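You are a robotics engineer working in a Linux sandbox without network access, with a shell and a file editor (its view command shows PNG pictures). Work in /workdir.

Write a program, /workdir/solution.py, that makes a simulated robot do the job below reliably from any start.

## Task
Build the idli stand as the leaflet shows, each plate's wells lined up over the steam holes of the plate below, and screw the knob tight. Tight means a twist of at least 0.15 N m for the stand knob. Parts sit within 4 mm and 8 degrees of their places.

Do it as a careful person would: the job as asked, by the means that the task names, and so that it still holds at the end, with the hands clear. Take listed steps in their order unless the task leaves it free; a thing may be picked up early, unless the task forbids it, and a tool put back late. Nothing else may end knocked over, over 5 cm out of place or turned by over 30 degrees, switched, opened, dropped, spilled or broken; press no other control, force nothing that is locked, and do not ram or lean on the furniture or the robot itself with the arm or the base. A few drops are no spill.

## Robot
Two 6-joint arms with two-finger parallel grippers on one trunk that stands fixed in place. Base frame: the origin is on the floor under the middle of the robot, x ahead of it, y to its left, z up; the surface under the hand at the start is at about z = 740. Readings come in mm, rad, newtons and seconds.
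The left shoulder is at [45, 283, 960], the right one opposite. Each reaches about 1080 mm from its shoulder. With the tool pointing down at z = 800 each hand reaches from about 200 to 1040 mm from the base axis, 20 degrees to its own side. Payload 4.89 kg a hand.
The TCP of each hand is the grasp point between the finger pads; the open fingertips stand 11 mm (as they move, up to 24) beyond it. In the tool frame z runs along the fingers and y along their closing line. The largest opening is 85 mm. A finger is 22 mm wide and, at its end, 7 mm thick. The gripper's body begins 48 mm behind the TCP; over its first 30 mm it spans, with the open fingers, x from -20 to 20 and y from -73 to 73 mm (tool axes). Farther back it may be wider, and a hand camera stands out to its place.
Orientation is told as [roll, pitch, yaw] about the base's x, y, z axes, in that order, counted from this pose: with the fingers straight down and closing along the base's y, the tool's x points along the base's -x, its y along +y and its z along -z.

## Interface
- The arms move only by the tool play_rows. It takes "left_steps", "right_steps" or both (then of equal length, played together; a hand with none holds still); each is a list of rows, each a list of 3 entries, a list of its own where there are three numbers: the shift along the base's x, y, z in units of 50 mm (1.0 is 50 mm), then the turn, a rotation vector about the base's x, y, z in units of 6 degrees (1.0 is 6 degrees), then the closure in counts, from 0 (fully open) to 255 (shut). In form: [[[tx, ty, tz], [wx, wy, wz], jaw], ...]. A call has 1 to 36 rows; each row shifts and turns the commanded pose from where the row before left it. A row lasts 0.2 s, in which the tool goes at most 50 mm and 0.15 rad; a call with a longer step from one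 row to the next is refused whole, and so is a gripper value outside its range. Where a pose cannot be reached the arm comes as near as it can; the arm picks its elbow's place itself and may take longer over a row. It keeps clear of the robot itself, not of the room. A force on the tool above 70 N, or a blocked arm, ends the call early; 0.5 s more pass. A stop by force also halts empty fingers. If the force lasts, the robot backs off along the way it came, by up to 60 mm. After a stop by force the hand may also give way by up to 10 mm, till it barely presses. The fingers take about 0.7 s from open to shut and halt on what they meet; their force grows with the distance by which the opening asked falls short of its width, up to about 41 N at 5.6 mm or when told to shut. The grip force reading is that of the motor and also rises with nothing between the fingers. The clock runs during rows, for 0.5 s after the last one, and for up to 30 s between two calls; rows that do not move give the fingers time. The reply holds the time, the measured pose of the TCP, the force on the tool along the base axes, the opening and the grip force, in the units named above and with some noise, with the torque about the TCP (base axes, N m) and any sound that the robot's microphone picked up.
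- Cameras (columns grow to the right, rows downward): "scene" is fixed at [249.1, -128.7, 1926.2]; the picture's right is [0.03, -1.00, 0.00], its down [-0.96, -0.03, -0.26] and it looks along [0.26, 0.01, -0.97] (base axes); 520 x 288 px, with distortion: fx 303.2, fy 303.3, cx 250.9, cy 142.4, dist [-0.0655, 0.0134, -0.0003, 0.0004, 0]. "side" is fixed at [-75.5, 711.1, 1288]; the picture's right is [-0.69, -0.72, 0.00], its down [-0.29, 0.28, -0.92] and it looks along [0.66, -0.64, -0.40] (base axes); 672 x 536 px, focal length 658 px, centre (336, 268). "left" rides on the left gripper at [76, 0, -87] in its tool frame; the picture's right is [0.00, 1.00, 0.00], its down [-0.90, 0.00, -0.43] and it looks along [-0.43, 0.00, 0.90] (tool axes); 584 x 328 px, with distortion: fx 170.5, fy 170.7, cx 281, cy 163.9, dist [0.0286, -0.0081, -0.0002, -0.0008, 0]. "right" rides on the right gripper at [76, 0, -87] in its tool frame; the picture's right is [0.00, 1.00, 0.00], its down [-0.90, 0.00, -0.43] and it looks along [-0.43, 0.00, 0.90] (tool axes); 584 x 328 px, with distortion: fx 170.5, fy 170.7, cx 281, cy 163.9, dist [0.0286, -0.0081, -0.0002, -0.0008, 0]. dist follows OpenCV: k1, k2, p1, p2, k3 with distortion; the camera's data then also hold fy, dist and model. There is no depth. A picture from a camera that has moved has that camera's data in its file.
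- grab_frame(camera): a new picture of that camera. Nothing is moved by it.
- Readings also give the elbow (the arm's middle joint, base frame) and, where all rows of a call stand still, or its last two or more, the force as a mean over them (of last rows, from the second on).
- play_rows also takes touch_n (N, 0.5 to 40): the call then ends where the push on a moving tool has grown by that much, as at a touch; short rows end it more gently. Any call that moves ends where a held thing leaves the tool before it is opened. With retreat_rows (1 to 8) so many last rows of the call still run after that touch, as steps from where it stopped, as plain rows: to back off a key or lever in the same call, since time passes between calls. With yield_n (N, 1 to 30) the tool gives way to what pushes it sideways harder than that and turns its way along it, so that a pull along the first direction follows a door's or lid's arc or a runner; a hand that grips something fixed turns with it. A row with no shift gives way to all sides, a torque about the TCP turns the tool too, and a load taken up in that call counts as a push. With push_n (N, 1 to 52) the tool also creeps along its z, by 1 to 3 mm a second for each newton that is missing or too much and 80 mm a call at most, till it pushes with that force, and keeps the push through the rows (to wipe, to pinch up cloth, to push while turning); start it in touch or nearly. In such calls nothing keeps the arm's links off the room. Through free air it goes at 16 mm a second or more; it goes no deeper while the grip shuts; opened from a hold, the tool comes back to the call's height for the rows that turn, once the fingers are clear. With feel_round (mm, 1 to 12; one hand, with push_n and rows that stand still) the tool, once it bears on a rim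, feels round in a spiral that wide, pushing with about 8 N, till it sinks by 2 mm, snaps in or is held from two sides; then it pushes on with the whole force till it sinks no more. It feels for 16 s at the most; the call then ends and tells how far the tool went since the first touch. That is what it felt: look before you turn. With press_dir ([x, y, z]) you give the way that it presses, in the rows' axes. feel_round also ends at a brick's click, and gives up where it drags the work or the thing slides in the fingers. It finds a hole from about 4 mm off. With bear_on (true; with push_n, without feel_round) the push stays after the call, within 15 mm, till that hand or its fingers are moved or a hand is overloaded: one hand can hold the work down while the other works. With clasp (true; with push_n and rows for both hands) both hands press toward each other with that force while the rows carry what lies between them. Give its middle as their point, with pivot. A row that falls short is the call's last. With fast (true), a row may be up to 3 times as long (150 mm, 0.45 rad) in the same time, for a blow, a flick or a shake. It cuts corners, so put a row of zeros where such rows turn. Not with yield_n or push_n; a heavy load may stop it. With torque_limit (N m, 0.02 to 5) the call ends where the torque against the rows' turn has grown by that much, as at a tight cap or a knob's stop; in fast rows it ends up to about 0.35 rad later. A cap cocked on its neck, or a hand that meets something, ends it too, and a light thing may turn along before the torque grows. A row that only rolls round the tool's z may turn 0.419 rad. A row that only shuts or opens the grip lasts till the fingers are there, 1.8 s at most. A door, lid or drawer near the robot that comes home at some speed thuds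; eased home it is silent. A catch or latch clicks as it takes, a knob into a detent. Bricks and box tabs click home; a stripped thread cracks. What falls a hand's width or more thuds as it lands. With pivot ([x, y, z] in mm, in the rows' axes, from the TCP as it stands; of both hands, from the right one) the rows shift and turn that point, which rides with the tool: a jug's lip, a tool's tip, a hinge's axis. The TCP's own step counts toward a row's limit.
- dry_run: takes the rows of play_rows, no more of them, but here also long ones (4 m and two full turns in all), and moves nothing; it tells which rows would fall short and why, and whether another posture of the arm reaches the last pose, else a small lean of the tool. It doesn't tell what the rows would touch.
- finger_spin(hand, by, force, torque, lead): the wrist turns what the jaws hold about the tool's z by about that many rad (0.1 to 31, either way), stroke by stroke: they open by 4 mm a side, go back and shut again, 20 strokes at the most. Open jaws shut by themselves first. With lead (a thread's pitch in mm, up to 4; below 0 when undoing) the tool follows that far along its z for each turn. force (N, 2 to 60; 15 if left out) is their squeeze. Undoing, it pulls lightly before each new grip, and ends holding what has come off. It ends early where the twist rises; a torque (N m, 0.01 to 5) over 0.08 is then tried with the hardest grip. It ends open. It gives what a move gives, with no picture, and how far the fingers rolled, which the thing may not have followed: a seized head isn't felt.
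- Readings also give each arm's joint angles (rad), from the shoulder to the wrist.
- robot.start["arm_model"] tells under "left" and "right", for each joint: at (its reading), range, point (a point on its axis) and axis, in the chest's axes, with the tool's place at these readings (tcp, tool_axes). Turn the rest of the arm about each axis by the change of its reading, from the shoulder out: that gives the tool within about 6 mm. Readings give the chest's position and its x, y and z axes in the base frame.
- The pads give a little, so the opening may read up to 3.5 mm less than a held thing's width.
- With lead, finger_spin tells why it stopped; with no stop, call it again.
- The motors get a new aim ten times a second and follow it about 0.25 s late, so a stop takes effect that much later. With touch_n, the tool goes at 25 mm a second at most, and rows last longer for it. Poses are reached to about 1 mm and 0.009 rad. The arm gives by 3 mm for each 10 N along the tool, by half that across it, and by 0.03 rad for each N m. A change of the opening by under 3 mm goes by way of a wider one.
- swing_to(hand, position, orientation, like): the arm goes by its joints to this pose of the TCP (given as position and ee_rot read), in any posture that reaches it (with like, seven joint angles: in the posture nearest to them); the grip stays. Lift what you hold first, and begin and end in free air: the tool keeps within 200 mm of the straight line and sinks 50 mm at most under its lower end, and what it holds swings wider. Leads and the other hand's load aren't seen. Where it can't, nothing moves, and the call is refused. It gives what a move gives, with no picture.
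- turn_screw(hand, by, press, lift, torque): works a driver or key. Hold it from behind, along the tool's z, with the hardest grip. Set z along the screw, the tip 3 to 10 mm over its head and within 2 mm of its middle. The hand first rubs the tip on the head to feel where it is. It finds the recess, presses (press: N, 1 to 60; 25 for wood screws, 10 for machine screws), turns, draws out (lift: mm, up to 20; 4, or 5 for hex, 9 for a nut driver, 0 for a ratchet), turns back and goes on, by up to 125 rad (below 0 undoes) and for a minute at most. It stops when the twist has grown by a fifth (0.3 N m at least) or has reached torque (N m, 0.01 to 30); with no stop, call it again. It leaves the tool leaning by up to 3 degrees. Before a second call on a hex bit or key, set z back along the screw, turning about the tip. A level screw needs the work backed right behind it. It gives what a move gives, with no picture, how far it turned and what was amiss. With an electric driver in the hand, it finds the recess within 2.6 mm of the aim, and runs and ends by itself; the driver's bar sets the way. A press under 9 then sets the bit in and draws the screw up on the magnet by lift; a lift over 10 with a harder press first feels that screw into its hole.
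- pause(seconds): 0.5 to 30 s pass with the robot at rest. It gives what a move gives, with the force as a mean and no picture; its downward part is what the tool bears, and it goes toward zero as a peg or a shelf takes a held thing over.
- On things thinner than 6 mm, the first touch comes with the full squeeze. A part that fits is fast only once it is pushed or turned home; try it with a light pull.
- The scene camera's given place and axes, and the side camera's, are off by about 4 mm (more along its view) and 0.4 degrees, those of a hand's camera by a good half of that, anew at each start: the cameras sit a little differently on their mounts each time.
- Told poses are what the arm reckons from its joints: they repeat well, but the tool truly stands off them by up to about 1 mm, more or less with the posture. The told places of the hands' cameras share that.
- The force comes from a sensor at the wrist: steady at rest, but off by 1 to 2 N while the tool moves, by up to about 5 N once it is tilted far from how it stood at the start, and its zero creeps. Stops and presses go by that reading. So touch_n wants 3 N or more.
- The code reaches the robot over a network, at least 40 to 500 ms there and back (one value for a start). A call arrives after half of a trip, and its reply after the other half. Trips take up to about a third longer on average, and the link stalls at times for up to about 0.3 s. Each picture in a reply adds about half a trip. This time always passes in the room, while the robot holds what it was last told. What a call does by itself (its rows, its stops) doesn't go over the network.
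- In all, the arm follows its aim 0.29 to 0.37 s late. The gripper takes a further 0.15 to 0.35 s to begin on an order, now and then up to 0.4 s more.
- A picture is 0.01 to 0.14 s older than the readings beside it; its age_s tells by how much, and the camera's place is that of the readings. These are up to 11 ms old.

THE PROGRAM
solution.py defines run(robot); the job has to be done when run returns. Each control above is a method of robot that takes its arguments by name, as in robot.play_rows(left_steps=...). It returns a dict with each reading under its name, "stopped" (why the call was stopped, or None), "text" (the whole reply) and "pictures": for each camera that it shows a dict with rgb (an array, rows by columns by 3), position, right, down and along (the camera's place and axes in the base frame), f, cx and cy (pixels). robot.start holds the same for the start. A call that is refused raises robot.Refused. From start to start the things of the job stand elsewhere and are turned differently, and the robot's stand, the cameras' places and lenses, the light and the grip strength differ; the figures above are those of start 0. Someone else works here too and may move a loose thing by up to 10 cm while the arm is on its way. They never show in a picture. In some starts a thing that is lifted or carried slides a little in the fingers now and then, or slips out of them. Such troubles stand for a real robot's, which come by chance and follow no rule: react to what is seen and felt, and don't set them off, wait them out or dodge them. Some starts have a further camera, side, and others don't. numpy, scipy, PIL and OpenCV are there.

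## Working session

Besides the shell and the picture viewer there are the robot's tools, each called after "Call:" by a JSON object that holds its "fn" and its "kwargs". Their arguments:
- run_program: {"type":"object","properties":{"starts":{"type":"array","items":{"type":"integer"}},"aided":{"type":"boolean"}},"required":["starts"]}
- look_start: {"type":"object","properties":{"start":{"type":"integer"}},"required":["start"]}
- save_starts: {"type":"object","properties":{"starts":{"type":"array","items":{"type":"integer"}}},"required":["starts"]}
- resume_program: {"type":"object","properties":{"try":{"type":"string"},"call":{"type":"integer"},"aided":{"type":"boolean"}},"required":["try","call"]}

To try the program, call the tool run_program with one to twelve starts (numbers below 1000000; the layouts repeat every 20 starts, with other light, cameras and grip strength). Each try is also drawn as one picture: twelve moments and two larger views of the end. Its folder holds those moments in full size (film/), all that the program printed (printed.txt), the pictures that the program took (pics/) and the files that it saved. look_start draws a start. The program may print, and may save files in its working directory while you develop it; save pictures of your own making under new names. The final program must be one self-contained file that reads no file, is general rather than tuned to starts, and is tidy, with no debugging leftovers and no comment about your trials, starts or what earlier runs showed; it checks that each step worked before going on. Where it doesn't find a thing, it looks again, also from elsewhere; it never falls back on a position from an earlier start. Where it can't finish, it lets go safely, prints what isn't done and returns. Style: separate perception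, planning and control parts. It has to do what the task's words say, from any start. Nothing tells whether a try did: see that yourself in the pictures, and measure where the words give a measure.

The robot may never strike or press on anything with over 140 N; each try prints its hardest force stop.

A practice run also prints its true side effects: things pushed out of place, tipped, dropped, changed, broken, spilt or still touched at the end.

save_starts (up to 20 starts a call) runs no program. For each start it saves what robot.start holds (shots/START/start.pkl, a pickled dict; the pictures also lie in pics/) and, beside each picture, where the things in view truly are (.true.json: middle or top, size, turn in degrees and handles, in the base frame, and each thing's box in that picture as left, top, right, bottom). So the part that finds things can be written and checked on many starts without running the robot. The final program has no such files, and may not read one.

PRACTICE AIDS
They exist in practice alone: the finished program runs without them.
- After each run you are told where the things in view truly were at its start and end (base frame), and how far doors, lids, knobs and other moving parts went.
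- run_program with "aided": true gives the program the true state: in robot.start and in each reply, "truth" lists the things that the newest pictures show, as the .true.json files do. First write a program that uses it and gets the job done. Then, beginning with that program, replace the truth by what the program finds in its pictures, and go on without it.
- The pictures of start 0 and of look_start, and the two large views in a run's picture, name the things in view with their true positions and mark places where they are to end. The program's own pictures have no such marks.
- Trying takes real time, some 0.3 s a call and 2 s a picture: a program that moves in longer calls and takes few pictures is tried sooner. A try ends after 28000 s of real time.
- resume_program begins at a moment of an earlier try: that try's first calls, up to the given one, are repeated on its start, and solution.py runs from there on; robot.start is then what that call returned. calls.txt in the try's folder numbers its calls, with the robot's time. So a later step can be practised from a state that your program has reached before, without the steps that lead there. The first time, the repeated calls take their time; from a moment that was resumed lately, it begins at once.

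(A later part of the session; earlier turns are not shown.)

```bash
cd /workdir && cat src/2_planning.py src/3_control.py | head -c 29500
```

```text
# ======================================================================================================
# Planning
# ======================================================================================================

SIDES = ('right', 'left')
MIRROR = {'right': np.array([1.0, 1.0, 1.0]), 'left': np.array([1.0, -1.0, 1.0])}
ARM_BASE = np.array([60.0, -420.0, 960.0])     # of the right arm; the left one is its mirror image
UPPER_ARM, FOREARM, WRIST_OFFSET, WRIST_LINK, TOOL_LENGTH = 425.0, 392.0, 134.0, 100.0, 242.0
HOUSING_RADIUS, NEAREST_WRIST = 52.0, 200.0
JOINT_RANGES = np.array([(-2.8, 2.8), (-1.5, 1.8), (0.3, 2.6), (-1.0, 4.6), (0.3, 2.8), (-2.9, 2.9)])
FINGERS_DOWN = np.diag([-1.0, 1.0, -1.0])
FINGERTIP, FINGER_HALF_WIDTH = 24.0, 11.0
CAMERA = np.array([76.0, 0.0, -87.0])

# A leaning hand keeps its body beside the rod, so it can take a part all the way down to its seat.
LEAN = np.radians(30)
TRAVEL_HEIGHT = 200.0      # of the TCP over the table: every load then clears the rod
KNOB_GRIP_HEIGHT = 162.0   # of the upright hand that turns the knob
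MOST_CROSSING = 330.0      # over the middle line, to keep clear of the resting arm
STROKE = 2.75              # the wrist rolls this far to either side
HEADINGS = np.radians(np.arange(-135, 136, 15))

# The middle plate's wells go over the holes of the one below. The top plate gets a lead, as the knob drags it.
PLATE_TURNS = {3: QUARTER / 2, 5: np.radians(1.5)}

# The hand with half open fingers as balls in the tool frame: x, y, z, radius.
HAND = np.array([(x, side * y, z, radius) for side in (-1, 1) for x, y, z, radius in (
    (6, 25, 19, 7), (-6, 25, 19, 7), (0, 27, 2, 13), (0, 30, -18, 16), (0, 48, -35, 20), (0, 52, -62, 24))]
    + [(0, 0, -75, 36), (0, 0, -110, 46), (0, 0, -150, 48), (0, 0, -195, 50), (0, 0, -242, 62),
       (45, 0, -105, 24), (80, 0, -93, 28)], float)
HAND_BEHIND_FINGERS = HAND[HAND[:, 2] < -30]
HAND_THAT_MAY_BRUSH = HAND - np.outer(HAND[:, 2] > -30, (0, 0, 0, 10))
CARRIED_PLATE = np.array([(*(80 * unit(angle) + 14 * UP), 13) for angle in np.radians(np.arange(0, 360, 15))])


def tool_pose(position, heading, lean):
    """The hand pointing down and leaning so that its fingers reach out along the heading."""
    return Pose(np.array(position, float), turn(heading * UP) @ turn([0, -lean, 0]) @ FINGERS_DOWN)


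def grip_pose(kind, position, heading):
    return tool_pose(position - kind.grip_back * unit(heading) + kind.grip_height * UP, heading, LEAN)


def attitude(tool):
    """Roll, pitch and heading of a tool pose."""
    return Rotation.from_matrix(tool.axes @ FINGERS_DOWN).as_euler('xyz')


def easy_heading(side, position):
    """The heading at which the arm's last joint is in the middle of its range."""
    x, y, _ = position * MIRROR[side] - ARM_BASE
    return MIRROR[side][1] * (np.arctan2(y, x) - np.arcsin(min(1.0, WRIST_OFFSET / np.hypot(x, y))))


def solve_arm(side, tool):
    """With the elbow up: how far the joints stay from their limits, and the middles of the wrist's housings."""
    across, _, along = (tool.axes * MIRROR[side][:, None]).T
    wrist = tool.position * MIRROR[side] - TOOL_LENGTH * along - ARM_BASE
    radius = np.hypot(wrist[0], wrist[1])
    pan = np.arctan2(wrist[1], wrist[0]) - np.arcsin(min(1.0, WRIST_OFFSET / radius))
    out, sideways = unit(pan), unit(pan + QUARTER)
    link = np.cross(along, sideways)
    link /= np.linalg.norm(link)
    joint = wrist - WRIST_LINK * link
    ahead, high = joint @ out, joint[2]
    cosine = (ahead ** 2 + high ** 2 - UPPER_ARM ** 2 - FOREARM ** 2) / (2 * UPPER_ARM * FOREARM)
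    elbow = np.arccos(np.clip(cosine, -1, 1))
    shoulder = np.arctan2(ahead, high) - np.arctan2(FOREARM * np.sin(elbow), UPPER_ARM + FOREARM * cosine)
    angles = np.array([pan, shoulder, elbow - max(0.0, cosine - 1),
                       shoulder + elbow + QUARTER - np.arctan2(link @ out, link[2]), np.arccos(along @ sideways),
                       np.arctan2(across @ np.cross(link, along), -across @ link)])
    margin = min(*(angles - JOINT_RANGES[:, 0]), *(JOINT_RANGES[:, 1] - angles), (radius - NEAREST_WRIST) / 50)
    return margin, (ARM_BASE + joint - np.outer((0, 0.5, 1), WRIST_OFFSET * sideways)) * MIRROR[side]


def joint_margin(side, tool):
    """Below zero where the arm can't have this tool pose."""
    return solve_arm(side, tool)[0]


def backed_off(tool):
    return tool.nudged([0, 0, -20, 0, 0, 0])


@dataclass
class World:
    """What is known of the table and the things on it."""
    table_z: float = TABLE_GUESS
    bounds: tuple = (np.array([200.0, -800.0]), np.array([1200.0, 700.0]))
    leaflet: Pose = None
    stand: Part = None                            # its yaw is that of the first plate's wells
    stack: list = field(default_factory=list)     # the kinds that are on the rod, from below
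    loose: list = field(default_factory=list)
    misses: list = field(default_factory=list)    # where parts were thought to be, and weren't found
    hand: np.ndarray = field(default_factory=HAND.copy)     # as much of it as has to keep clear of things

    def seat(self, level):
        """Where the part of this level rests on the rod."""
        kind = BUILD_ORDER[level]
        height = ROD_TOP - KNOB_FREE_FALL if kind is KNOB else FOOT.height + SPACER.height * level - kind.mouth
        return Pose.level([*self.stand.position[:2], self.table_z + height],
                          self.stand.pose.yaw + PLATE_TURNS.get(level, 0.0))

    def top_plate_level(self):
        return max((level for level, kind in enumerate(self.stack) if kind is PLATE), default=None)

    def missing(self, kind):
        """How many parts of this kind are not accounted for."""
        return BUILD_ORDER.count(kind) - self.stack.count(kind) - sum(part.kind is kind for part in self.loose)

    def lacking(self):
        """The kinds of which a part is not accounted for."""
        return [FOOT] * (self.stand is None) + [kind for kind in (PLATE, KNOB, SPACER) if self.missing(kind)]

    def misses_at(self, spot):
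        return sum(gap(spot, miss) < 15 for miss in self.misses)

    def supports(self):
        """The things that a small part may have fallen onto."""
        top = self.top_plate_level()
        return [self.stand if top is None else Part(PLATE, self.seat(top)),
                *(part for part in self.loose if part.kind is PLATE and part.upright)]

    def columns(self, without):
        """The things on the table as upright cylinders: x, y, radius, height."""
        found = [(*part.middle[:2], part.kind.radius + 4 * (not part.upright), 2 * (part.middle[2] - self.table_z))
                 for part in self.loose if part not in without]
        if self.stand is not None and self.stand not in without:
            axis, top = self.stand.position[:2], self.top_plate_level()
            found.append((*axis, FOOT.radius, FOOT.height) if top is None else
                         (*axis, PLATE.radius, self.seat(top).position[2] - self.table_z + PLATE.height))
            found.append((*axis, KNOB.radius, ROD_TOP + 19) if KNOB in self.stack else (*axis, 3, ROD_TOP))
        return np.reshape(found, (-1, 4))

    def clearance(self, centres, radii, without=()):
        """The least distance between some balls and the things, the walls and the robot's chest."""
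        columns = self.columns(without)
        outside = gap(centres[:, None], columns[None]) - columns[:, 2]
        above = centres[:, 2:] - self.table_z - columns[:, 3]
        distances = [*np.where((outside > 0) & (above > 0), np.hypot(outside, above), np.maximum(outside, above)).T,
                     self.bounds[1][0] - centres[:, 0], centres[:, 1] - self.bounds[0][1] + 150, centres[:, 0] - 130]
        if self.leaflet is not None:
            depth, along, height = self.leaflet.inverse().place(centres).T
            distances.append(np.max([np.abs(along) - LEAFLET_WIDTH / 2 - 15, height - LEAFLET_HEIGHT,
                                     height * np.sin(LEAFLET_LEAN) - (depth + 5) * np.cos(LEAFLET_LEAN)], axis=0))
        return np.min(np.array(distances) - radii)

    def room(self, side, tool, plate=None, without=()):
        """The clearance of an arm's wrist and hand, and of a plate that it holds in this pose in its tool frame."""
        housings = solve_arm(side, tool)[1]
        centres = np.vstack([tool.place(self.hand[:, :3]), housings])
        radii = np.append(self.hand[:, 3], [HOUSING_RADIUS] * len(housings))
        if plate is not None:
            centres = np.vstack([centres, (tool @ plate).place(CARRIED_PLATE[:, :3])])
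            radii = np.append(radii, CARRIED_PLATE[:, 3])
        return self.clearance(centres, radii, without)

    def leaflet_bodies(self):
        """The leaflet and its base, if there is one, in tiles small enough to be mapped into a close picture."""
        top = LEAFLET_HEIGHT * np.array([np.tan(LEAFLET_LEAN), 0, 1])
        profile = np.vstack([np.linspace((LEAFLET_DEPTH, 0, 10), (0, 0, 0), 3, False), np.linspace((0, 0, 0), top, 6)])
        corners = profile[:, None] + np.outer(np.linspace(-1, 1, 9), (0, LEAFLET_WIDTH / 2 + 20, 0))
        tiles = [corners[i:i + 2, j:j + 2].reshape(-1, 3) for i in range(8) for j in range(8)]
        return [self.leaflet.place(np.vstack([tile, tile + (20, 0, 0)])) for tile in tiles if self.leaflet]

    def large_bodies(self):
        """The corners of the plates, the stand and the leaflet, as convex bodies."""
        bodies = []
        for x, y, radius, height in self.columns([part for part in self.loose if part.kind is not PLATE]):
            if radius == PLATE.radius:      # a small part can be seen under the lowest rim
                body = np.vstack([ring(0.85 * radius, 0), drum(radius + 1.5, min(height - 6, 34), height - 6)])
            else:
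                body = drum(radius + 1.5, 0, height)
            bodies.append(body + (x, y, self.table_z))
        return bodies + self.leaflet_bodies()

    def on_table(self, point):
        return np.array([point[0], point[1], self.table_z])

    def has_on_table(self, position, radius=0.0):
        return np.all(self.bounds[0] + radius < position[:2]) and np.all(position[:2] < self.bounds[1] - radius)

    def is_free(self, position, radius, without=()):
        """Whether a disc at this position lies on the table and meets nothing."""
        columns = self.columns(without)
        if not self.has_on_table(position, radius) or np.any(gap(columns, position) < columns[:, 2] + radius):
            return False
        return not self.meets_leaflet(position, radius)

    def meets_leaflet(self, position, radius):
        if self.leaflet is None:
            return False
        depth, along, _ = self.leaflet.inverse().place(position)
        return depth > -radius and abs(along) < LEAFLET_WIDTH / 2 + 15 + radius

    def free_spots(self, near, radius, without=(), step=25):
        """Places on the table with this much room round them, the nearest first."""
        spots = grid(600, step).reshape(-1, 3) + self.on_table(near)
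        return (spot for spot in spots[np.argsort(gap(spots, near))] if self.is_free(spot, radius, without))

    def supposing(self, **changes):
        return World(**{**vars(self), **changes})


def descent_cost(world, side, tool, without, plate=None):
    """How awkward it is to go straight down to a tool pose from the travel height; infinite if it can't be."""
    poses = [tool.at_height(z) for z in np.linspace(tool.position[2], world.table_z + TRAVEL_HEIGHT, 5)]
    margin = min(joint_margin(side, pose) for pose in (poses[0], poses[-1], backed_off(poses[-1])))
    crossing = max(0.0, MIRROR[side][1] * tool.position[1])
    if margin < 0 or crossing > MOST_CROSSING:
        return np.inf
    room = min(world.room(side, pose, plate, without) for pose in poses)
    if room < 4:
        return np.inf
    twist = wrap(attitude(tool)[2] - easy_heading(side, tool.position))
    return 0.4 * twist ** 2 + 0.15 / (margin + 0.1) + 15 / min(room, 40) + crossing / 500


def grip_cost(world, side, kind, position, heading, without):
    tool = grip_pose(kind, position, heading)
    return descent_cost(world, side, tool, without, tool.inverse() @ Pose.level(position) if kind is PLATE else None)


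def grip_options(world, side, kind, position, without):
    """(cost, heading) for each way in which this arm can hold a part at this position."""
    options = [(grip_cost(world, side, kind, position, heading, without), heading)
               for heading in HEADINGS + easy_heading(side, position)]
    return sorted(option for option in options if np.isfinite(option[0]))


@dataclass(order=True)
class Transfer:
    """A way to take a part elsewhere: the arm, and its tool's poses at the two ends."""
    cost: float
    side: str
    pick: Pose = field(compare=False)
    put: Pose = field(compare=False)

    def resembles(self, other):
        return (self.side == other.side and gap(self.pick.position, other.pick.position) < 10
                and np.abs(self.pick.axes - other.pick.axes).max() < 0.15)


def plan_fitting(world, part, seat, without):
    """The ways to take an upright part to its seat on the stand, best first. A plate gets the seat's yaw."""
    kind, plans = part.kind, []
    for side in SIDES:
        picks = grip_options(world, side, kind, part.position, without)
        if kind is PLATE:
            pairs = [(cost + grip_cost(world, side, kind, seat.position, put, (part, world.stand)), pick, put)
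                     for cost, pick in picks for put in pick + seat.yaw - part.pose.yaw + QUARTER * np.arange(4)]
        else:
            puts = grip_options(world, side, kind, seat.position, (part, world.stand)) if picks else []
            pairs = [(cost + put_cost, pick, put) for cost, pick in picks[:3] for put_cost, put in puts[:3]]
        plans += [Transfer(cost, side, grip_pose(kind, part.position, pick), grip_pose(kind, seat.position, put))
                  for cost, pick, put in pairs if np.isfinite(cost)]
    return sorted(plans)


def can_be_fitted(world, part):
    """Whether one arm can bring this part onto the stand at whichever level takes its kind."""
    levels = [level for level, kind in enumerate(BUILD_ORDER) if kind is part.kind and level >= len(world.stack)]
    return part.upright and all(
        plan_fitting(world.supposing(stack=list(BUILD_ORDER[:level])), part, world.seat(level), (part,))
        for level in levels)


def screwing_side(world):
    """The arm that can best roll its upright hand all round the knob, or None."""
    position = np.array([*world.stand.position[:2], world.table_z + KNOB_GRIP_HEIGHT])
    costs = {side: max(descent_cost(world, side, tool_pose(position, easy_heading(side, position) + roll, 0),
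                                    (world.stand,)) for roll in np.linspace(-STROKE, STROKE, 9))
             for side in SIDES}
    best = min(costs, key=costs.get)
    return best if np.isfinite(costs[best]) else None


def stand_is_workable(world):
    """Whether there is room for the plates where the stand is, and both arms can do their share there."""
    if not world.is_free(world.stand.position, PLATE.radius + 6, (world.stand,)) or screwing_side(world) is None:
        return False
    for part in world.loose:
        sides = [side for side in SIDES if grip_options(world, side, part.kind, part.position, (part, world.stand))]
        ends = [world.seat(level).position for level in (0, 6)]
        if sides and not any(all(len(grip_options(world, side, SPACER, end, (part, world.stand))) >= 3
                                 for end in ends) for side in sides):
            return False
    return True


def plan_stand_move(world):
    """The ways to take the stand by its rod to the nearest place where it is workable."""
    stand = world.stand
    above = max(0.0, FOOT.height + SPACER.height * len(world.stack) + 29 - FOOT.grip_height) * UP
    grips = [(cost, side, heading) for side in SIDES
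             for cost, heading in grip_options(world, side, FOOT, stand.position + above, (stand,))]
    for spot in world.free_spots(stand.position, PLATE.radius + 15, (stand,), step=15):
        if gap(spot, stand.position) > 300 or KNOB in world.stack:
            break
        if stand_is_workable(world.supposing(stand=Part(FOOT, Pose.level(spot, stand.pose.yaw)))):
            plans = [Transfer(cost + grip_cost(world, side, FOOT, spot + above, heading, (stand,)), side,
                              grip_pose(FOOT, stand.position + above, heading), grip_pose(FOOT, spot + above, heading))
                     for cost, side, heading in grips]
            if any(np.isfinite(plan.cost) for plan in plans):
                return sorted(plan for plan in plans if np.isfinite(plan.cost))
    return []


def plan_turning(world, plate, angle):
    """The ways to turn the top plate where it sits."""
    plans = [Transfer(cost + grip_cost(world, side, PLATE, plate.position, heading + angle, (world.stand,)), side,
                      grip_pose(PLATE, plate.position, heading), grip_pose(PLATE, plate.position, heading + angle))
             for side in SIDES for cost, heading in grip_options(world, side, PLATE, plate.position, (world.stand,))]
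    return sorted(plan for plan in plans if np.isfinite(plan.cost))


def low_grip(part, heading, lean, shift=0.0, spare=2.5):
    """The hand at a small part, with the fingers as far down as what it rests on lets them go."""
    depth = rest_height(part.kind, part.pose.axes) - spare - FINGER_HALF_WIDTH * abs(np.sin(lean))
    tips = part.middle + shift * unit(heading) - depth * UP
    return tool_pose(tips, heading, lean).nudged([0, 0, 0.5 - FINGERTIP, 0, 0, 0])


def axis_heading(part):
    """The direction in which the top of a lying part points; None if the part stands on an end."""
    axis = part.pose.axes[:, 2]
    return np.arctan2(axis[1], axis[0]) if abs(axis[2]) < 0.5 else None


def righting_grips(part):
    """Grips from which the hand can tip a fallen small part a quarter turn toward upright; with its axes then."""
    top = axis_heading(part)
    if top is None:
        downs = np.radians(np.arange(0, 360, 30))
    else:
        downs = [top + np.pi, top] if part.kind is SPACER else [top + np.pi]
    for down in downs:
        axes = turn(QUARTER * unit(down + QUARTER)) @ part.pose.axes
        for lean in np.radians((30, 38, 52, 60)):
            shift = rest_height(part.kind, axes) - 2.5 - FINGER_HALF_WIDTH * np.cos(lean)
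            flip = lean > QUARTER / 2     # at the steeper of its two leans the hand has its camera on top
            sign = -1 if flip else 1
            yield low_grip(part, down + flip * np.pi, sign * lean, sign * shift), axes


def plain_grips(part):
    """Grips for moving a part without tipping it, though a plate is levelled; with its axes then."""
    headings = np.radians(np.arange(0, 360, 15))
    if part.kind is PLATE:
        tools = (part.pose @ grip_pose(PLATE, np.zeros(3), heading) for heading in headings)
        return [(tool, np.eye(3)) for tool in tools if abs(tool.axes[2, 1]) < 0.35 and tool.axes[2, 2] < -0.5]
    top = axis_heading(part)
    return [(low_grip(part, heading, lean), part.pose.axes)
            for heading in (headings if top is None else top + QUARTER * np.arange(4)) for lean in (LEAN, 0, -LEAN)]


def rough_grips(part):
    """Grips for getting a small part out of a tight spot, though it may turn in the fingers; with its axes."""
    return [(low_grip(part, heading, lean, spare=5), part.pose.axes)
            for heading in np.radians(np.arange(0, 360, 15)) for lean in np.radians((30, 15, 0, -15, -30))]


def can_be_righted(world, part):
    return any(descent_cost(world, side, tool, (part,)) < 2.5 for tool, _ in righting_grips(part) for side in SIDES)


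def plan_put(world, part, side, pick, axes):
    """The cost and the tool pose for setting a gripped part down, with these axes, at a better place nearby."""
    kind, hold = part.kind, pick.inverse() @ part.pose
    others = [other for other in world.loose if other is not part]
    leaving = () if world.lacking() else (part,)     # what is lacking may lie hidden where the part is now
    spots = (spot for spot in world.free_spots(part.middle, max(75, kind.radius + 30), leaving, step=50)
             if gap(spot, world.stand.position) > PLATE.radius + kind.radius + 70 and not world.misses_at(spot))
    for spot in islice(spots, 120):
        options = []
        for spin in np.radians(np.arange(0, 360, 30)):
            moved = Part.resting(kind, spot, turn(spin * UP) @ axes)
            put = moved.pose @ hold.inverse()
            if kind is SPACER and moved.pose.tilt > 3:
                moved = Part(kind, Pose.level(spot))
            options.append((descent_cost(world, side, put, (part,), hold if kind is PLATE else None), put, moved))
        for cost, put, moved in sorted(options, key=lambda option: option[0])[:1 if moved.upright else 6]:
            then = world.supposing(loose=others + [moved])
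            if cost < 2.5 and (can_be_fitted(then, moved) if moved.upright else can_be_righted(then, moved)):
                return cost, put
    return np.inf, None


def plan_with_grips(world, part, grips, penalty=0, hand=HAND):
    """For each arm, the ways to move a part with the two best of some grips."""
    plans = []
    for side in SIDES:
        picks = [(descent_cost(world.supposing(hand=hand), side, tool, (part,)), tool, axes) for tool, axes in grips]
        for cost, tool, axes in sorted(picks, key=lambda pick: pick[0])[:2]:
            put_cost, put = plan_put(world, part, side, tool, axes) if np.isfinite(cost) else (np.inf, None)
            if put is not None:
                plans.append(Transfer(penalty + cost + put_cost, side, tool, put))
    return sorted(plans)


def plan_rearranging(world, part):
    """The ways to stand a part up, or else to move it to where it can be stood up or fetched; best first."""
    by_stand = gap(part.middle, world.stand.position) < FOOT.radius + 35
    hand = HAND_BEHIND_FINGERS if part.perched or by_stand and world.top_plate_level() is None else HAND
    if part.kind is PLATE:
        return plan_with_grips(world, part, plain_grips(part), hand=hand)
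    if part.perched or by_stand:
        return plan_with_grips(world, part, rough_grips(part), hand=hand)
    if world.meets_leaflet(part.middle, 25):
        return plan_with_grips(world, part, rough_grips(part), hand=HAND_THAT_MAY_BRUSH)
    plans = plan_with_grips(world, part, [] if part.upright else list(righting_grips(part)))
    plans += plan_with_grips(world, part, plain_grips(part), penalty=10)
    return sorted(plans) or plan_with_grips(world, part, rough_grips(part))


def clearing_moves(world):
    """The things that may have to be moved before the work goes on, with the ways to do it; the most urgent first."""
    fallen = sorted((part for part in world.loose if not part.upright), key=lambda part: -part.middle[2])
    yield from ((part, plan_rearranging(world, part)) for part in fallen)
    cramped = not stand_is_workable(world)
    if cramped and not world.stack:
        yield world.stand, plan_stand_move(world)
    awkward = [part for part in world.loose
               if part.upright and (world.misses_at(part.middle) or not can_be_fitted(world, part))]
    yield from ((part, plan_rearranging(world, part)) for part in awkward)
    if cramped and world.stack:
        yield world.stand, plan_stand_move(world)
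    for plate in world.loose:
        if plate.kind is PLATE and any(part.kind is not PLATE and gap(part.middle, plate.middle) < PLATE.radius + 35
                                       for part in fallen + awkward):
            yield plate, plan_rearranging(world, plate)


def way_out(world, plate):
    """The shift that frees a loose plate whose rim may be tucked under one on the stand."""
    top, axis = world.top_plate_level(), world.stand.position
    rim = plate.pose.place(ring(PLATE.radius, RIM_TOP))
    under = [] if top is None else rim[rim[:, 2] < world.seat(top).position[2] + SHEET_TOP]
    overlap = max([0.0, *(PLATE.radius + 6 - gap(point, axis) for point in under)])
    return overlap * (plate.position - axis) * (1, 1, 0) / gap(plate.position, axis) + 3 * UP


def blend(side, start, goal, pace):
    """Evenly spaced poses from start (left out) to goal; the hand turns the way that its wrist allows."""
    ends = []
    for pose in (start, goal):
        angles, easy = attitude(pose), easy_heading(side, pose.position)
        ends.append([*pose.position, *angles[:2], easy + wrap(angles[2] - easy)])
    change = np.subtract(ends[1], ends[0])
    count = int(np.ceil(max(np.linalg.norm(change[:3]) / pace, np.abs(change[3:]).sum() / 0.14, 1e-6)))
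    return [Pose(row[:3], Rotation.from_euler('xyz', row[3:]).as_matrix() @ FINGERS_DOWN)
            for row in np.linspace(ends[0], ends[1], count + 1)[1:]]


def plan_routes(world, side, start, goal, plate=None):
    """Lists of poses that lead through free air from one raised tool pose to another, the simplest first."""
    middle = (start.position + goal.position) / 2
    home = np.array([520.0, -300.0, world.table_z + TRAVEL_HEIGHT + 60]) * MIRROR[side]
    detours = [[]] + [[tool_pose(via, easy_heading(side, via), np.clip(-attitude(start)[1], 0, LEAN))]
                      for via in (middle - (80, 0, 0), middle + (80, 0, 0), middle - (160, 0, -60), home)]
    first, last = ([tool_pose(pose.position, attitude(pose)[2], 0)] for pose in (start, goal))
    least_room = min(8, world.room(side, start, plate) - 1, world.room(side, goal, plate) - 1)
    least_margin = min(-0.1, joint_margin(side, start) - 0.05)
    for before, after in (([], []), (first, []), ([], last), (first, last)):
        for detour in detours:
            stops = [start, *before, *detour, *after, goal]
            route = [pose for a, b in zip(stops, stops[1:]) for pose in blend(side, a, b, 40)]
            if all(joint_margin(side, pose) > least_margin and world.room(side, pose, plate) > least_room
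                   for pose in route):
                yield route


def beside(world, side, tool, coming_from, plate):
    """A pose next to this one, from which the camera sees what is under it past a held plate."""
    across = 110 * unit(attitude(tool)[2] + QUARTER)
    options = [pose for pose in (tool.shifted(across), tool.shifted(-across))
               if joint_margin(side, pose) > 0.05 and world.room(side, pose, plate) > 10
               and MIRROR[side][1] * pose.position[1] < MOST_CROSSING]
    return min(options, key=lambda pose: gap(pose.position, coming_from.position), default=tool)


def viewing_poses(world, side, spot, count):
    """Raised tool poses that show a spot on the table from sides as far apart as the arm allows."""
    options = [tool_pose([*(spot + ahead * unit(heading))[:2], world.table_z + TRAVEL_HEIGHT], heading, lean)
               for heading in HEADINGS[1:-1] + easy_heading(side, spot) for ahead, lean in ((-25, LEAN), (30, 0))]
    costs = [descent_cost(world, side, tool, ()) for tool in options]
    options = [options[i] for i in np.argsort(costs) if np.isfinite(costs[i])]
    chosen = options[:1]
    while len(chosen) < min(count, len(options)):
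        chosen.append(max(options, key=lambda tool: min(np.linalg.norm(tool.place(CAMERA) - other.place(CAMERA))
                                                        for other in chosen)))
    return chosen


def spread(views):
    """How far apart the camera's places are in some tool poses, in all."""
    eyes = [tool.place(CAMERA) for tool in views]
    return sum(np.linalg.norm(a - b) for a, b in combinations(eyes, 2)) if eyes else -np.inf


def survey_poses(side, table_z, again):
    """Tool poses from which a hand's camera sees its half of the table."""
    rows = (-90, -520) if again else (-300,)
    return [tool_pose(np.array([x, y, table_z + 330]) * MIRROR[side], 0, np.radians(lean))
            for y in rows for x, lean in ((450, -12), (580, 3), (660, 25))]


def resting_pose(side, table_z):
    return tool_pose(np.array([450, -560, table_z + 330]) * MIRROR[side], 0, 0)


def calibration_poses(world, side, plate):
    """Tool poses that show a plate from several sides and heights, as far as the arm can have them."""
    poses = []
    for roll, lean, ahead, rise in ((0, 0, 35, 60), (-1.5, 0, 45, 0), (-0.6, LEAN, -5, 0), (0.6, LEAN, -5, 0),
                                    (1.5, 0, 45, 0)):
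        heading = easy_heading(side, plate.position) + roll
        tool = tool_pose(plate.position + ahead * unit(heading) + (TRAVEL_HEIGHT + rise) * UP, heading, lean)
        if joint_margin(side, tool) > 0.05 and world.room(side, tool) > 15:
            poses.append(tool)
    return poses


# ======================================================================================================
# Control
# ======================================================================================================

JAW_READY, JAW_WIDE, JAW_SHUT = 128, 110, 255
READY_OPENING, MM_PER_COUNT = 42.8, 0.31


def ready_jaw(kind):
    return JAW_WIDE if kind is KNOB else JAW_READY


def jaw_for(opening):
    return round(JAW_READY + (READY_OPENING - opening) / MM_PER_COUNT)


class Setback(Exception):
    """A step did not go as planned; it may be tried again after a new look."""


class Slip(Setback):
    """What the hand held has left it."""


class Arm:
    """One arm with its gripper and camera."""

    def __init__(
```

```bash
cd /workdir && tail -n 105 src/3_control.py; sed -n 1,330p src/4_job.py
```

```text
    def __init__(self, robot, side):
        self.robot, self.side = robot, side
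        self.mount = np.zeros(6)
        self.jaw = JAW_READY
        self.read(robot.start)
        self.aim = self.tool

    def read(self, reply):
        self.reply = reply
        self.tool = Pose(np.array(reply[f'{self.side}_position'], float),
                         Rotation.from_euler('xyz', reply[f'{self.side}_ee_rot']).as_matrix() @ FINGERS_DOWN)
        self.opening = reply[f'{self.side}_opening']
        self.twist = reply[f'{self.side}_moment'][2]
        if self.jaw != JAW_SHUT:
            self.free_twist = self.twist

    @property
    def height(self):
        return self.tool.position[2]

    def look(self):
        data = self.robot.grab_frame(camera=self.side)['pictures'][self.side]
        return Picture(data, self.tool, self.opening, self.mount)

    def rows(self, poses):
        return [[((b.position - a.position) / 50).tolist(),
                 (Rotation.from_matrix(b.axes @ a.axes.T).as_rotvec(degrees=True) / 6).tolist(), self.jaw]
                for a, b in zip([self.aim, *poses], poses)]

    def would_reach(self, *paths):
        """Whether the robot itself finds these paths, one after the other, within reach."""
        stride = 2 + sum(map(len, paths)) // 30
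        rows = self.rows([pose for path in paths for pose in path[::-stride][::-1]])
        try:
            reply = self.robot.dry_run(**{f'{self.side}_steps': rows})
        except self.robot.Refused:
            return True
        return not any('fall short' in key for key in reply)

    def follow(self, poses, **options):
        """Plays a path; tells whether it was played to its end."""
        for first in range(0, len(poses), 36):
            chunk = poses[first:first + 36]
            self.read(self.robot.play_rows(**{f'{self.side}_steps': self.rows(chunk)}, **options))
            short = any('out of reach' in key for key in self.reply)
            self.aim = self.tool if short or self.reply['stopped'] or 'push_n' in options else chunk[-1]
            if short:
                raise Setback(f'the {self.side} arm fell short')
            if 'left the tool' in (self.reply['stopped'] or ''):
                raise Slip(f'a part slipped out of the {self.side} hand')
            if self.reply['stopped']:
                return False
        return True

    def run(self, poses):
        """Plays a path through free air and comes to rest at its end."""
        if not self.follow(poses + poses[-1:]):
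            raise Setback(f"the {self.side} arm was stopped: {self.reply['stopped']}")

    def move(self, *goals, pace=40.0):
        """Goes straight from pose to pose through free air."""
        self.run([pose for a, b in zip([self.aim, *goals], goals) for pose in blend(self.side, a, b, pace)])

    def trim(self):
        """Takes out what is left between the pose asked for and the pose reached."""
        goal = self.aim
        if gap(goal.position, self.tool.position) > 0.45 or np.abs(goal.axes - self.tool.axes).max() > 0.008:
            self.aim = self.tool
            self.move(goal)

    def lower(self, z, touch=3.5, pace=4.0):
        """Goes straight down to this height; tells whether it met something first, twice at the same height."""
        last = np.inf
        while not self.follow(blend(self.side, self.aim, self.aim.at_height(z), pace), touch_n=touch):
            if last - self.height < 0.8:
                return True
            last, touch = self.height, min(touch + 2, 8)
        return False

    def feel_for_hole(self):
        self.follow([self.aim] * 3, push_n=8, feel_round=4, press_dir=[0, 0, -1])

    def set_jaw(self, jaw):
        self.jaw = jaw
        self.follow([self.aim])

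    def holds(self, kind, slack=0.0):
        return self.jaw == JAW_SHUT and max(kind.widths[0] - slack, 2) <= self.opening <= kind.widths[1] + slack

    def roll(self, angle, pace, **options):
        """Turns the upright hand about its own axis; tells whether it got all the way."""
        steps = np.linspace(0, angle, int(np.ceil(abs(angle) / pace)) + 1)[1:]
        return self.follow([self.aim.nudged([0, 0, 0, 0, 0, -step]) for step in steps], **options)

    def press(self, push, roll=0.0):
        """Pushes along the fingers, turns by a small angle and tells the twist that is then felt at rest."""
        end = self.aim.nudged([0, 0, 0, 0, 0, -roll])
        self.follow([self.aim.nudged([0, 0, 0, 0, 0, -roll / 2]), end, end, end, end], push_n=push)
        return self.twist

    def roll_position(self):
        """How far the hand is turned anticlockwise from the middle of the wrist's range."""
        return wrap(attitude(self.tool)[2] - easy_heading(self.side, self.tool.position))


# ======================================================================================================
# The job
# ======================================================================================================

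TIGHT_ENOUGH, TIGHT_AIM = 0.24, 0.32     # N m
MOST_ASKEW = np.radians(2.5)             # a plate that comes onto the rod further off than this is turned again
SURELY_THERE, MAYBE_THERE = 0.40, 0.28   # how well the pictures bear out a small part on a plate or the foot
MOST_STEPS, MOST_SETBACKS, MOST_VAIN_SEARCHES = 200, 30, 3


class Unfinished(Exception):
    """The job can't be taken any further."""


@dataclass
class Load:
    """A part in a hand."""
    part: Part
    hold: Pose      # the part's pose in the tool frame
    havens: list    # tool poses at which it can be set down after a setback


class Builder:
    def __init__(self, robot):
        self.arms = {side: Arm(robot, side) for side in SIDES}
        self.arm = self.arms['right']     # the arm at work; the other one rests
        self.world = World()
        self.load = None
        self.plan = None                  # the transfer under way
        self.uncalibrated = list(SIDES)
        self.surveyed = False             # whether the table has been looked over for what is lacking ...
        self.searched = False             # ... and the wells and the foot too
        self.tidy = False                 # whether nothing has to be moved before the next part is fitted
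        self.stand_seen_by = None         # the arm whose camera measured the stand last
        self.askew = 0.0                  # how far the top plate is turned from its place, where that is too far
        self.left_on_rod = None           # 'seated' or 'maybe' until the part that left the hand there is checked
        self.lost_at = np.zeros(3)        # where a part was last before it went missing
        self.failed_plans = []
        self.setbacks = self.vain_searches = 0
        self.tight = False

    # ---- Getting about -------------------------------------------------------------------------------

    def raised(self, tool):
        return tool.at_height(self.world.table_z + TRAVEL_HEIGHT)

    def rise(self):
        above = self.raised(self.arm.aim)
        if self.arm.aim.position[2] < above.position[2] - 1:
            self.arm.move(above, pace=30)

    def travel(self, goal):
        self.rise()
        plate = self.load.hold if self.load and self.load.part.kind is PLATE else None
        routes = plan_routes(self.world, self.arm.side, self.arm.aim, goal, plate)
        route = next(filter(self.arm.would_reach, routes), None)
        if route is None:
            raise Setback(f'no free way for the {self.arm.side} arm')
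        self.arm.run(route)

    def rest(self):
        self.travel(resting_pose(self.arm.side, self.world.table_z))

    def use(self, side):
        if side != self.arm.side:
            self.rest()
            self.arm = self.arms[side]

    def look_from(self, tool):
        self.travel(tool)
        return self.arm.look()

    def look_round(self, spot, count):
        """Pictures of a spot from several sides, taken by the arm that gets round it best."""
        views = {side: viewing_poses(self.world, side, self.world.on_table(spot), count) for side in SIDES}
        self.use(max(SIDES, key=lambda side: spread(views[side]) + 60 * (side == self.arm.side)))
        easy = easy_heading(self.arm.side, spot)
        return [self.look_from(tool)
                for tool in sorted(views[self.arm.side], key=lambda tool: wrap(attitude(tool)[2] - easy))]

    # ---- Finding the parts ---------------------------------------------------------------------------

    def survey(self):
        """Finds the table, the leaflet and the parts that lie about."""
        world, pictures, known = self.world, [], list(self.world.loose)
        for again in (False, True):
            for side in sorted(SIDES, key=lambda side: side != self.arm.side):
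                self.use(side)
                pictures += [self.look_from(tool) for tool in survey_poses(side, world.table_z, again)]
            world.bounds, world.leaflet = map_room(pictures, world.table_z)
            if not world.stack:
                feet = self.sight(pictures, FOOT, 600)
                world.stand = Part(FOOT, Pose.level(feet[0])) if feet else world.stand
            world.loose = [part for part in world.loose if part.perched]
            self.take_note(PLATE, self.sight(pictures, PLATE, 600), known)
            if world.missing(PLATE) and world.stand and not self.uncalibrated:
                strays = largest_stray([self.masked(picture) for picture in pictures], world.bounds, world.table_z)
                for spot in (*strays, self.lost_at, *(support.position for support in world.supports() if again)):
                    if world.missing(PLATE):
                        self.note_plates(spot)
            self.note_small_parts(pictures, 600, known=known)
            if not world.lacking() or any(part.perched for part in world.loose):
                break
        self.surveyed, self.tidy = True, False

    def take_note(self, kind, spots, known):
        """Adds the parts at these spots to the loose ones, as far as they are lacking and not yet noted."""
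        world = self.world
        for spot in spots:
            noted = any(gap(spot, part.middle) < max(20, 0.6 * kind.radius)
                        for part in world.loose if (part.kind is PLATE) == (kind is PLATE))
            if world.missing(kind) and not noted and world.misses_at(spot) < 2:
                unmoved = (part for part in known if part.kind is kind and gap(spot, part.middle) < 12)
                world.loose.append(next(unmoved, Part(kind, Pose.level(spot), checked=not self.setbacks)))

    def note_small_parts(self, pictures, reach, centre=None, known=()):
        """Takes note of the lacking spacers and knob that the pictures show on the table."""
        pictures = [self.masked(picture) for picture in pictures]
        for fallen in (False, True):
            for kind in (KNOB, SPACER):
                if self.world.missing(kind):
                    self.take_note(kind, self.sight(pictures, kind, reach, fallen, centre), known)

    def note_plates(self, spot):
        """Looks round a spot and takes note of the lacking plates there, however they lie."""
        world = self.world
        pictures = [picture.without(world.leaflet_bodies()) for picture in self.look_round(spot, 4)]
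        for pose in find_plates(pictures, world.on_table(spot)):
            others = [part for part in world.loose if part.kind is PLATE] + [world.stand] * int(pose.tilt < 0.2)
            if world.missing(PLATE) and all(gap(pose.position, other.position) > 40 for other in others):
                flat = pose.tilt < 0.03 and abs(pose.position[2] - world.table_z) < 3
                world.loose.append(Part(PLATE, Pose.level(world.on_table(pose.position), pose.yaw)) if flat else
                                   Part(PLATE, pose, perched=True))

    def search_supports(self):
        """Looks for a lacking spacer or knob on the stand and the loose plates, and close beside them."""
        world, found = self.world, []
        for support in sorted(world.supports(), key=lambda part: gap(part.position, self.lost_at)):
            pictures = self.look_round(support.position, 4)
            self.note_small_parts(pictures, support.kind.radius + 70, support.position)
            pose = next(filter(None, (measure(picture, support.kind, support.position) for picture in pictures)), None)
            rod = world.stand.pose.place(drum(5, support.position[2] - world.table_z, ROD_TOP + 2))
            for kind in world.lacking() if pose else ():
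                found += find_perched([picture.without([rod]) for picture in pictures], Part(support.kind, pose), kind)
            score, part = max(((score - 0.04 * world.misses_at(part.middle), part) for score, part in found
                               if world.missing(part.kind)), key=lambda entry: entry[0], default=(0, None))
            if not world.lacking() or score > SURELY_THERE:
                break
        if score <= SURELY_THERE:
            self.search_along_leaflet()
        likely = score > MAYBE_THERE and world.missing(part.kind)
        if likely:
            world.loose.append(part)
        self.searched, self.tidy = not likely, False

    def search_along_leaflet(self):
        """Looks for a lacking spacer or knob that has rolled against the leaflet."""
        world = self.world
        for along in (-140, 0, 140):
            if world.leaflet and world.lacking():
                spot = world.leaflet.place((-15, along, 0))
                self.note_small_parts(self.look_round(spot, 3), 90, spot)

    def not_found(self, kind):
        """Has everything looked over afresh, unless that has been in vain before."""
        self.vain_searches, self.world.misses = self.vain_searches + 1, []
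        raise (Setback if self.vain_searches < MOST_VAIN_SEARCHES else Unfinished)(f'a {kind.name} is not to be found')

    def masked(self, picture):
        """A picture with the plates, the stand and the leaflet ruled out."""
        return picture.without(self.world.large_bodies())

    def sight(self, pictures, kind, reach, fallen=False, centre=None):
        """Where the pictures show parts of a kind, the stand's own parts aside."""
        world, sightings = self.world, []
        for picture in pictures:
            middle = picture.tool.position + (100, 0, 0) if centre is None else centre
            sightings += [sighting for sighting in sight_parts(picture, kind, world.on_table(middle), reach, fallen)
                          if world.has_on_table(sighting.position) and not self.is_stand(picture, sighting)]
        return [spot for spot in merge_sightings(sightings)
                if kind is FOOT or not any(shows_bare_table(picture, spot) for picture in pictures)]

    def is_stand(self, picture, sighting):
        stand = self.world.stand
        if stand is None or sighting.kind is FOOT:
            return False
        if sighting.kind is PLATE:
            return gap(sighting.position, stand.position) < 150
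        return hidden_by_rod(picture, sighting, stand.position)

    def refresh(self, picture, centre):
        """Takes note of loose parts near a point that are no longer where they were."""
        for kind in (PLATE, SPACER, KNOB):
            parts = [part for part in self.world.loose if part.kind is kind]
            seen = self.sight([picture], kind, 220, centre=centre)
            near = max(12, kind.radius / 3)
            astray = [part for part in parts if part.upright and all(gap(part.middle, spot) > near for spot in seen)]
            for spot in seen:
                if astray and not any(gap(part.middle, spot) < near for part in parts):
                    part = min(astray, key=lambda part: gap(part.middle, spot))
                    if gap(part.middle, spot) < 160:
                        part.pose = Pose.level(spot)
                        astray.remove(part)

    # ---- Looking closely -----------------------------------------------------------------------------

    def lose(self, part, reason='is not where it was'):
        self.world.loose = [other for other in self.world.loose if other is not part]
        self.lost_at = part.middle
        self.world.misses.append(part.middle)
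        raise Setback(f'a {part.kind.name} {reason}')

    def locate(self, part, grip):
        """Looks at an upright part from above a grip and notes exactly where it is. Gives the grip for that place."""
        for _ in range(3):
            before = part.position
            picture = self.look_from(self.raised(grip))
            if part is self.world.stand:
                self.find_stand(picture)
            else:
                self.refresh(picture, before)
                pose = measure(picture if part.kind is PLATE else self.masked(picture), part.kind, part.position)
                if not pose:
                    self.lose(part)
                part.pose = pose
            grip = grip.shifted(part.position - before)
            if gap(part.position, before) < 25:
                return grip
            if not np.isfinite(descent_cost(self.world, self.arm.side, grip, (part,))):
                break
        raise Setback(f'a {part.kind.name} has been moved')

    def inspect(self, part):
        """Looks at a part from several sides and notes how it lies."""
        world = self.world
        spot = world.on_table(part.middle)
        self.tidy = False
        if part.kind is PLATE:
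            world.loose.remove(part)
            lacking = world.missing(PLATE)
            self.note_plates(spot)
            if world.missing(PLATE) < lacking:
                return
        if part.kind is PLATE or part.perched:
            self.lose(part)
        pictures = [self.masked(picture) for picture in self.look_round(spot, 3)]
        seen = self.sight(pictures, part.kind, 30, True, spot)
        fit, found = fit_small_part(pictures, part.kind, min(seen, key=lambda other: gap(other, spot), default=spot))
        if fit < 0.72:
            self.lose(part)
        part.pose, part.checked = found.pose, True

    def find_stand(self, picture):
        """Notes where the stand is, from its foot or from its top plate."""
        world = self.world
        level = world.top_plate_level()
        self.stand_seen_by = None
        if level is None:
            feet = sight_parts(picture, FOOT, world.stand.position, 150)
            pose = feet and measure(picture, FOOT, max(feet, key=lambda sighting: sighting.score).position)
        else:
            pose = plate_on_seat(picture, world.seat(level))
        if not pose:
            raise Setback('the stand is not where it was')
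        self.note_stand(pose, 2 * MOST_ASKEW)

    def note_stand(self, pose, leeway):
        """Takes the stand's pose from that of its foot or top plate. A plate turns more easily than the whole."""
        world = self.world
        level, stand = world.top_plate_level(), world.stand
        moved = gap(pose.position, stand.position) > 25
        turned = wrap(pose.yaw - (stand.pose if level is None else world.seat(level)).yaw, QUARTER)
        self.askew = turned if level is not None and not moved and abs(turned) > leeway else 0.0
        stand.pose = Pose.level(world.on_table(pose.position), stand.pose.yaw + turned - self.askew)
        self.stand_seen_by = None if moved else self.arm.side

    def look_at_stand(self, first=None):
        """Measures the stand, from this tool pose and if need be from others; by the working arm if it can."""
        world = self.world
        if first is None and len(viewing_poses(world, self.arm.side, world.stand.position, 4)) < 4:
            self.use(screwing_side(world) or self.arm.side)
        for attempt in range(4):
            views = viewing_poses(world, self.arm.side, world.stand.position, 4)
            if first is None and not views:
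                break
            with suppress(Setback):
                self.find_stand(self.look_from(first or views[attempt % len(views)]))
                if self.stand_seen_by == self.arm.side:
                    return
            first = None
        raise Setback('the stand cannot be made out')

    def calibrate(self, side):
        """Feels the table's height and learns from a plate's holes how this arm's camera sits."""
        world = self.world
        plates = [part for part in world.loose if part.kind is PLATE]
        plate = max(plates, key=lambda part: (len(calibration_poses(world, side, part)),
                                              -gap(part.position, (ARM_BASE + (550, 100, 0)) * MIRROR[side])),
                    default=None)
        if plate is None or len(calibration_poses(world, side, plate)) < 3:
            return
        self.use(side)
        self.feel_table(plate.position)
        for _ in range(2):
            views, poses = [], []
            for tool in calibration_poses(world, side, plate):
                picture = self.look_from(tool)
                if not views:
                    self.refresh(picture, plate.position)
                found = measure_plate(picture, poses[0] if poses else plate.pose)
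                if found:
                    poses.append(Pose.level(world.on_table(found[0].position), found[0].yaw))
                    views.append((picture, *found[1:]))
            if len(views) >= 3:
                mount, pose, error = calibrate(views, poses[0])
                if error < 0.6:
                    self.arm.mount, plate.pose = mount, pose.at_height(world.table_z)
                    return

    def feel_table(self, near):
        """Touches the bare table with the fingertips and takes its height from that."""
        world, arm = self.world, self.arm
        tools = (tool_pose(spot + (FINGERTIP + 15) * UP, easy_heading(arm.side, spot), 0)
                 for spot in world.free_spots(near, 70))
        tool = next((tool for tool in tools if descent_cost(world, arm.side, tool, ()) < 1.2), None)
        if tool is None:
            return
        arm.jaw = JAW_SHUT
        self.travel(self.raised(tool))
```

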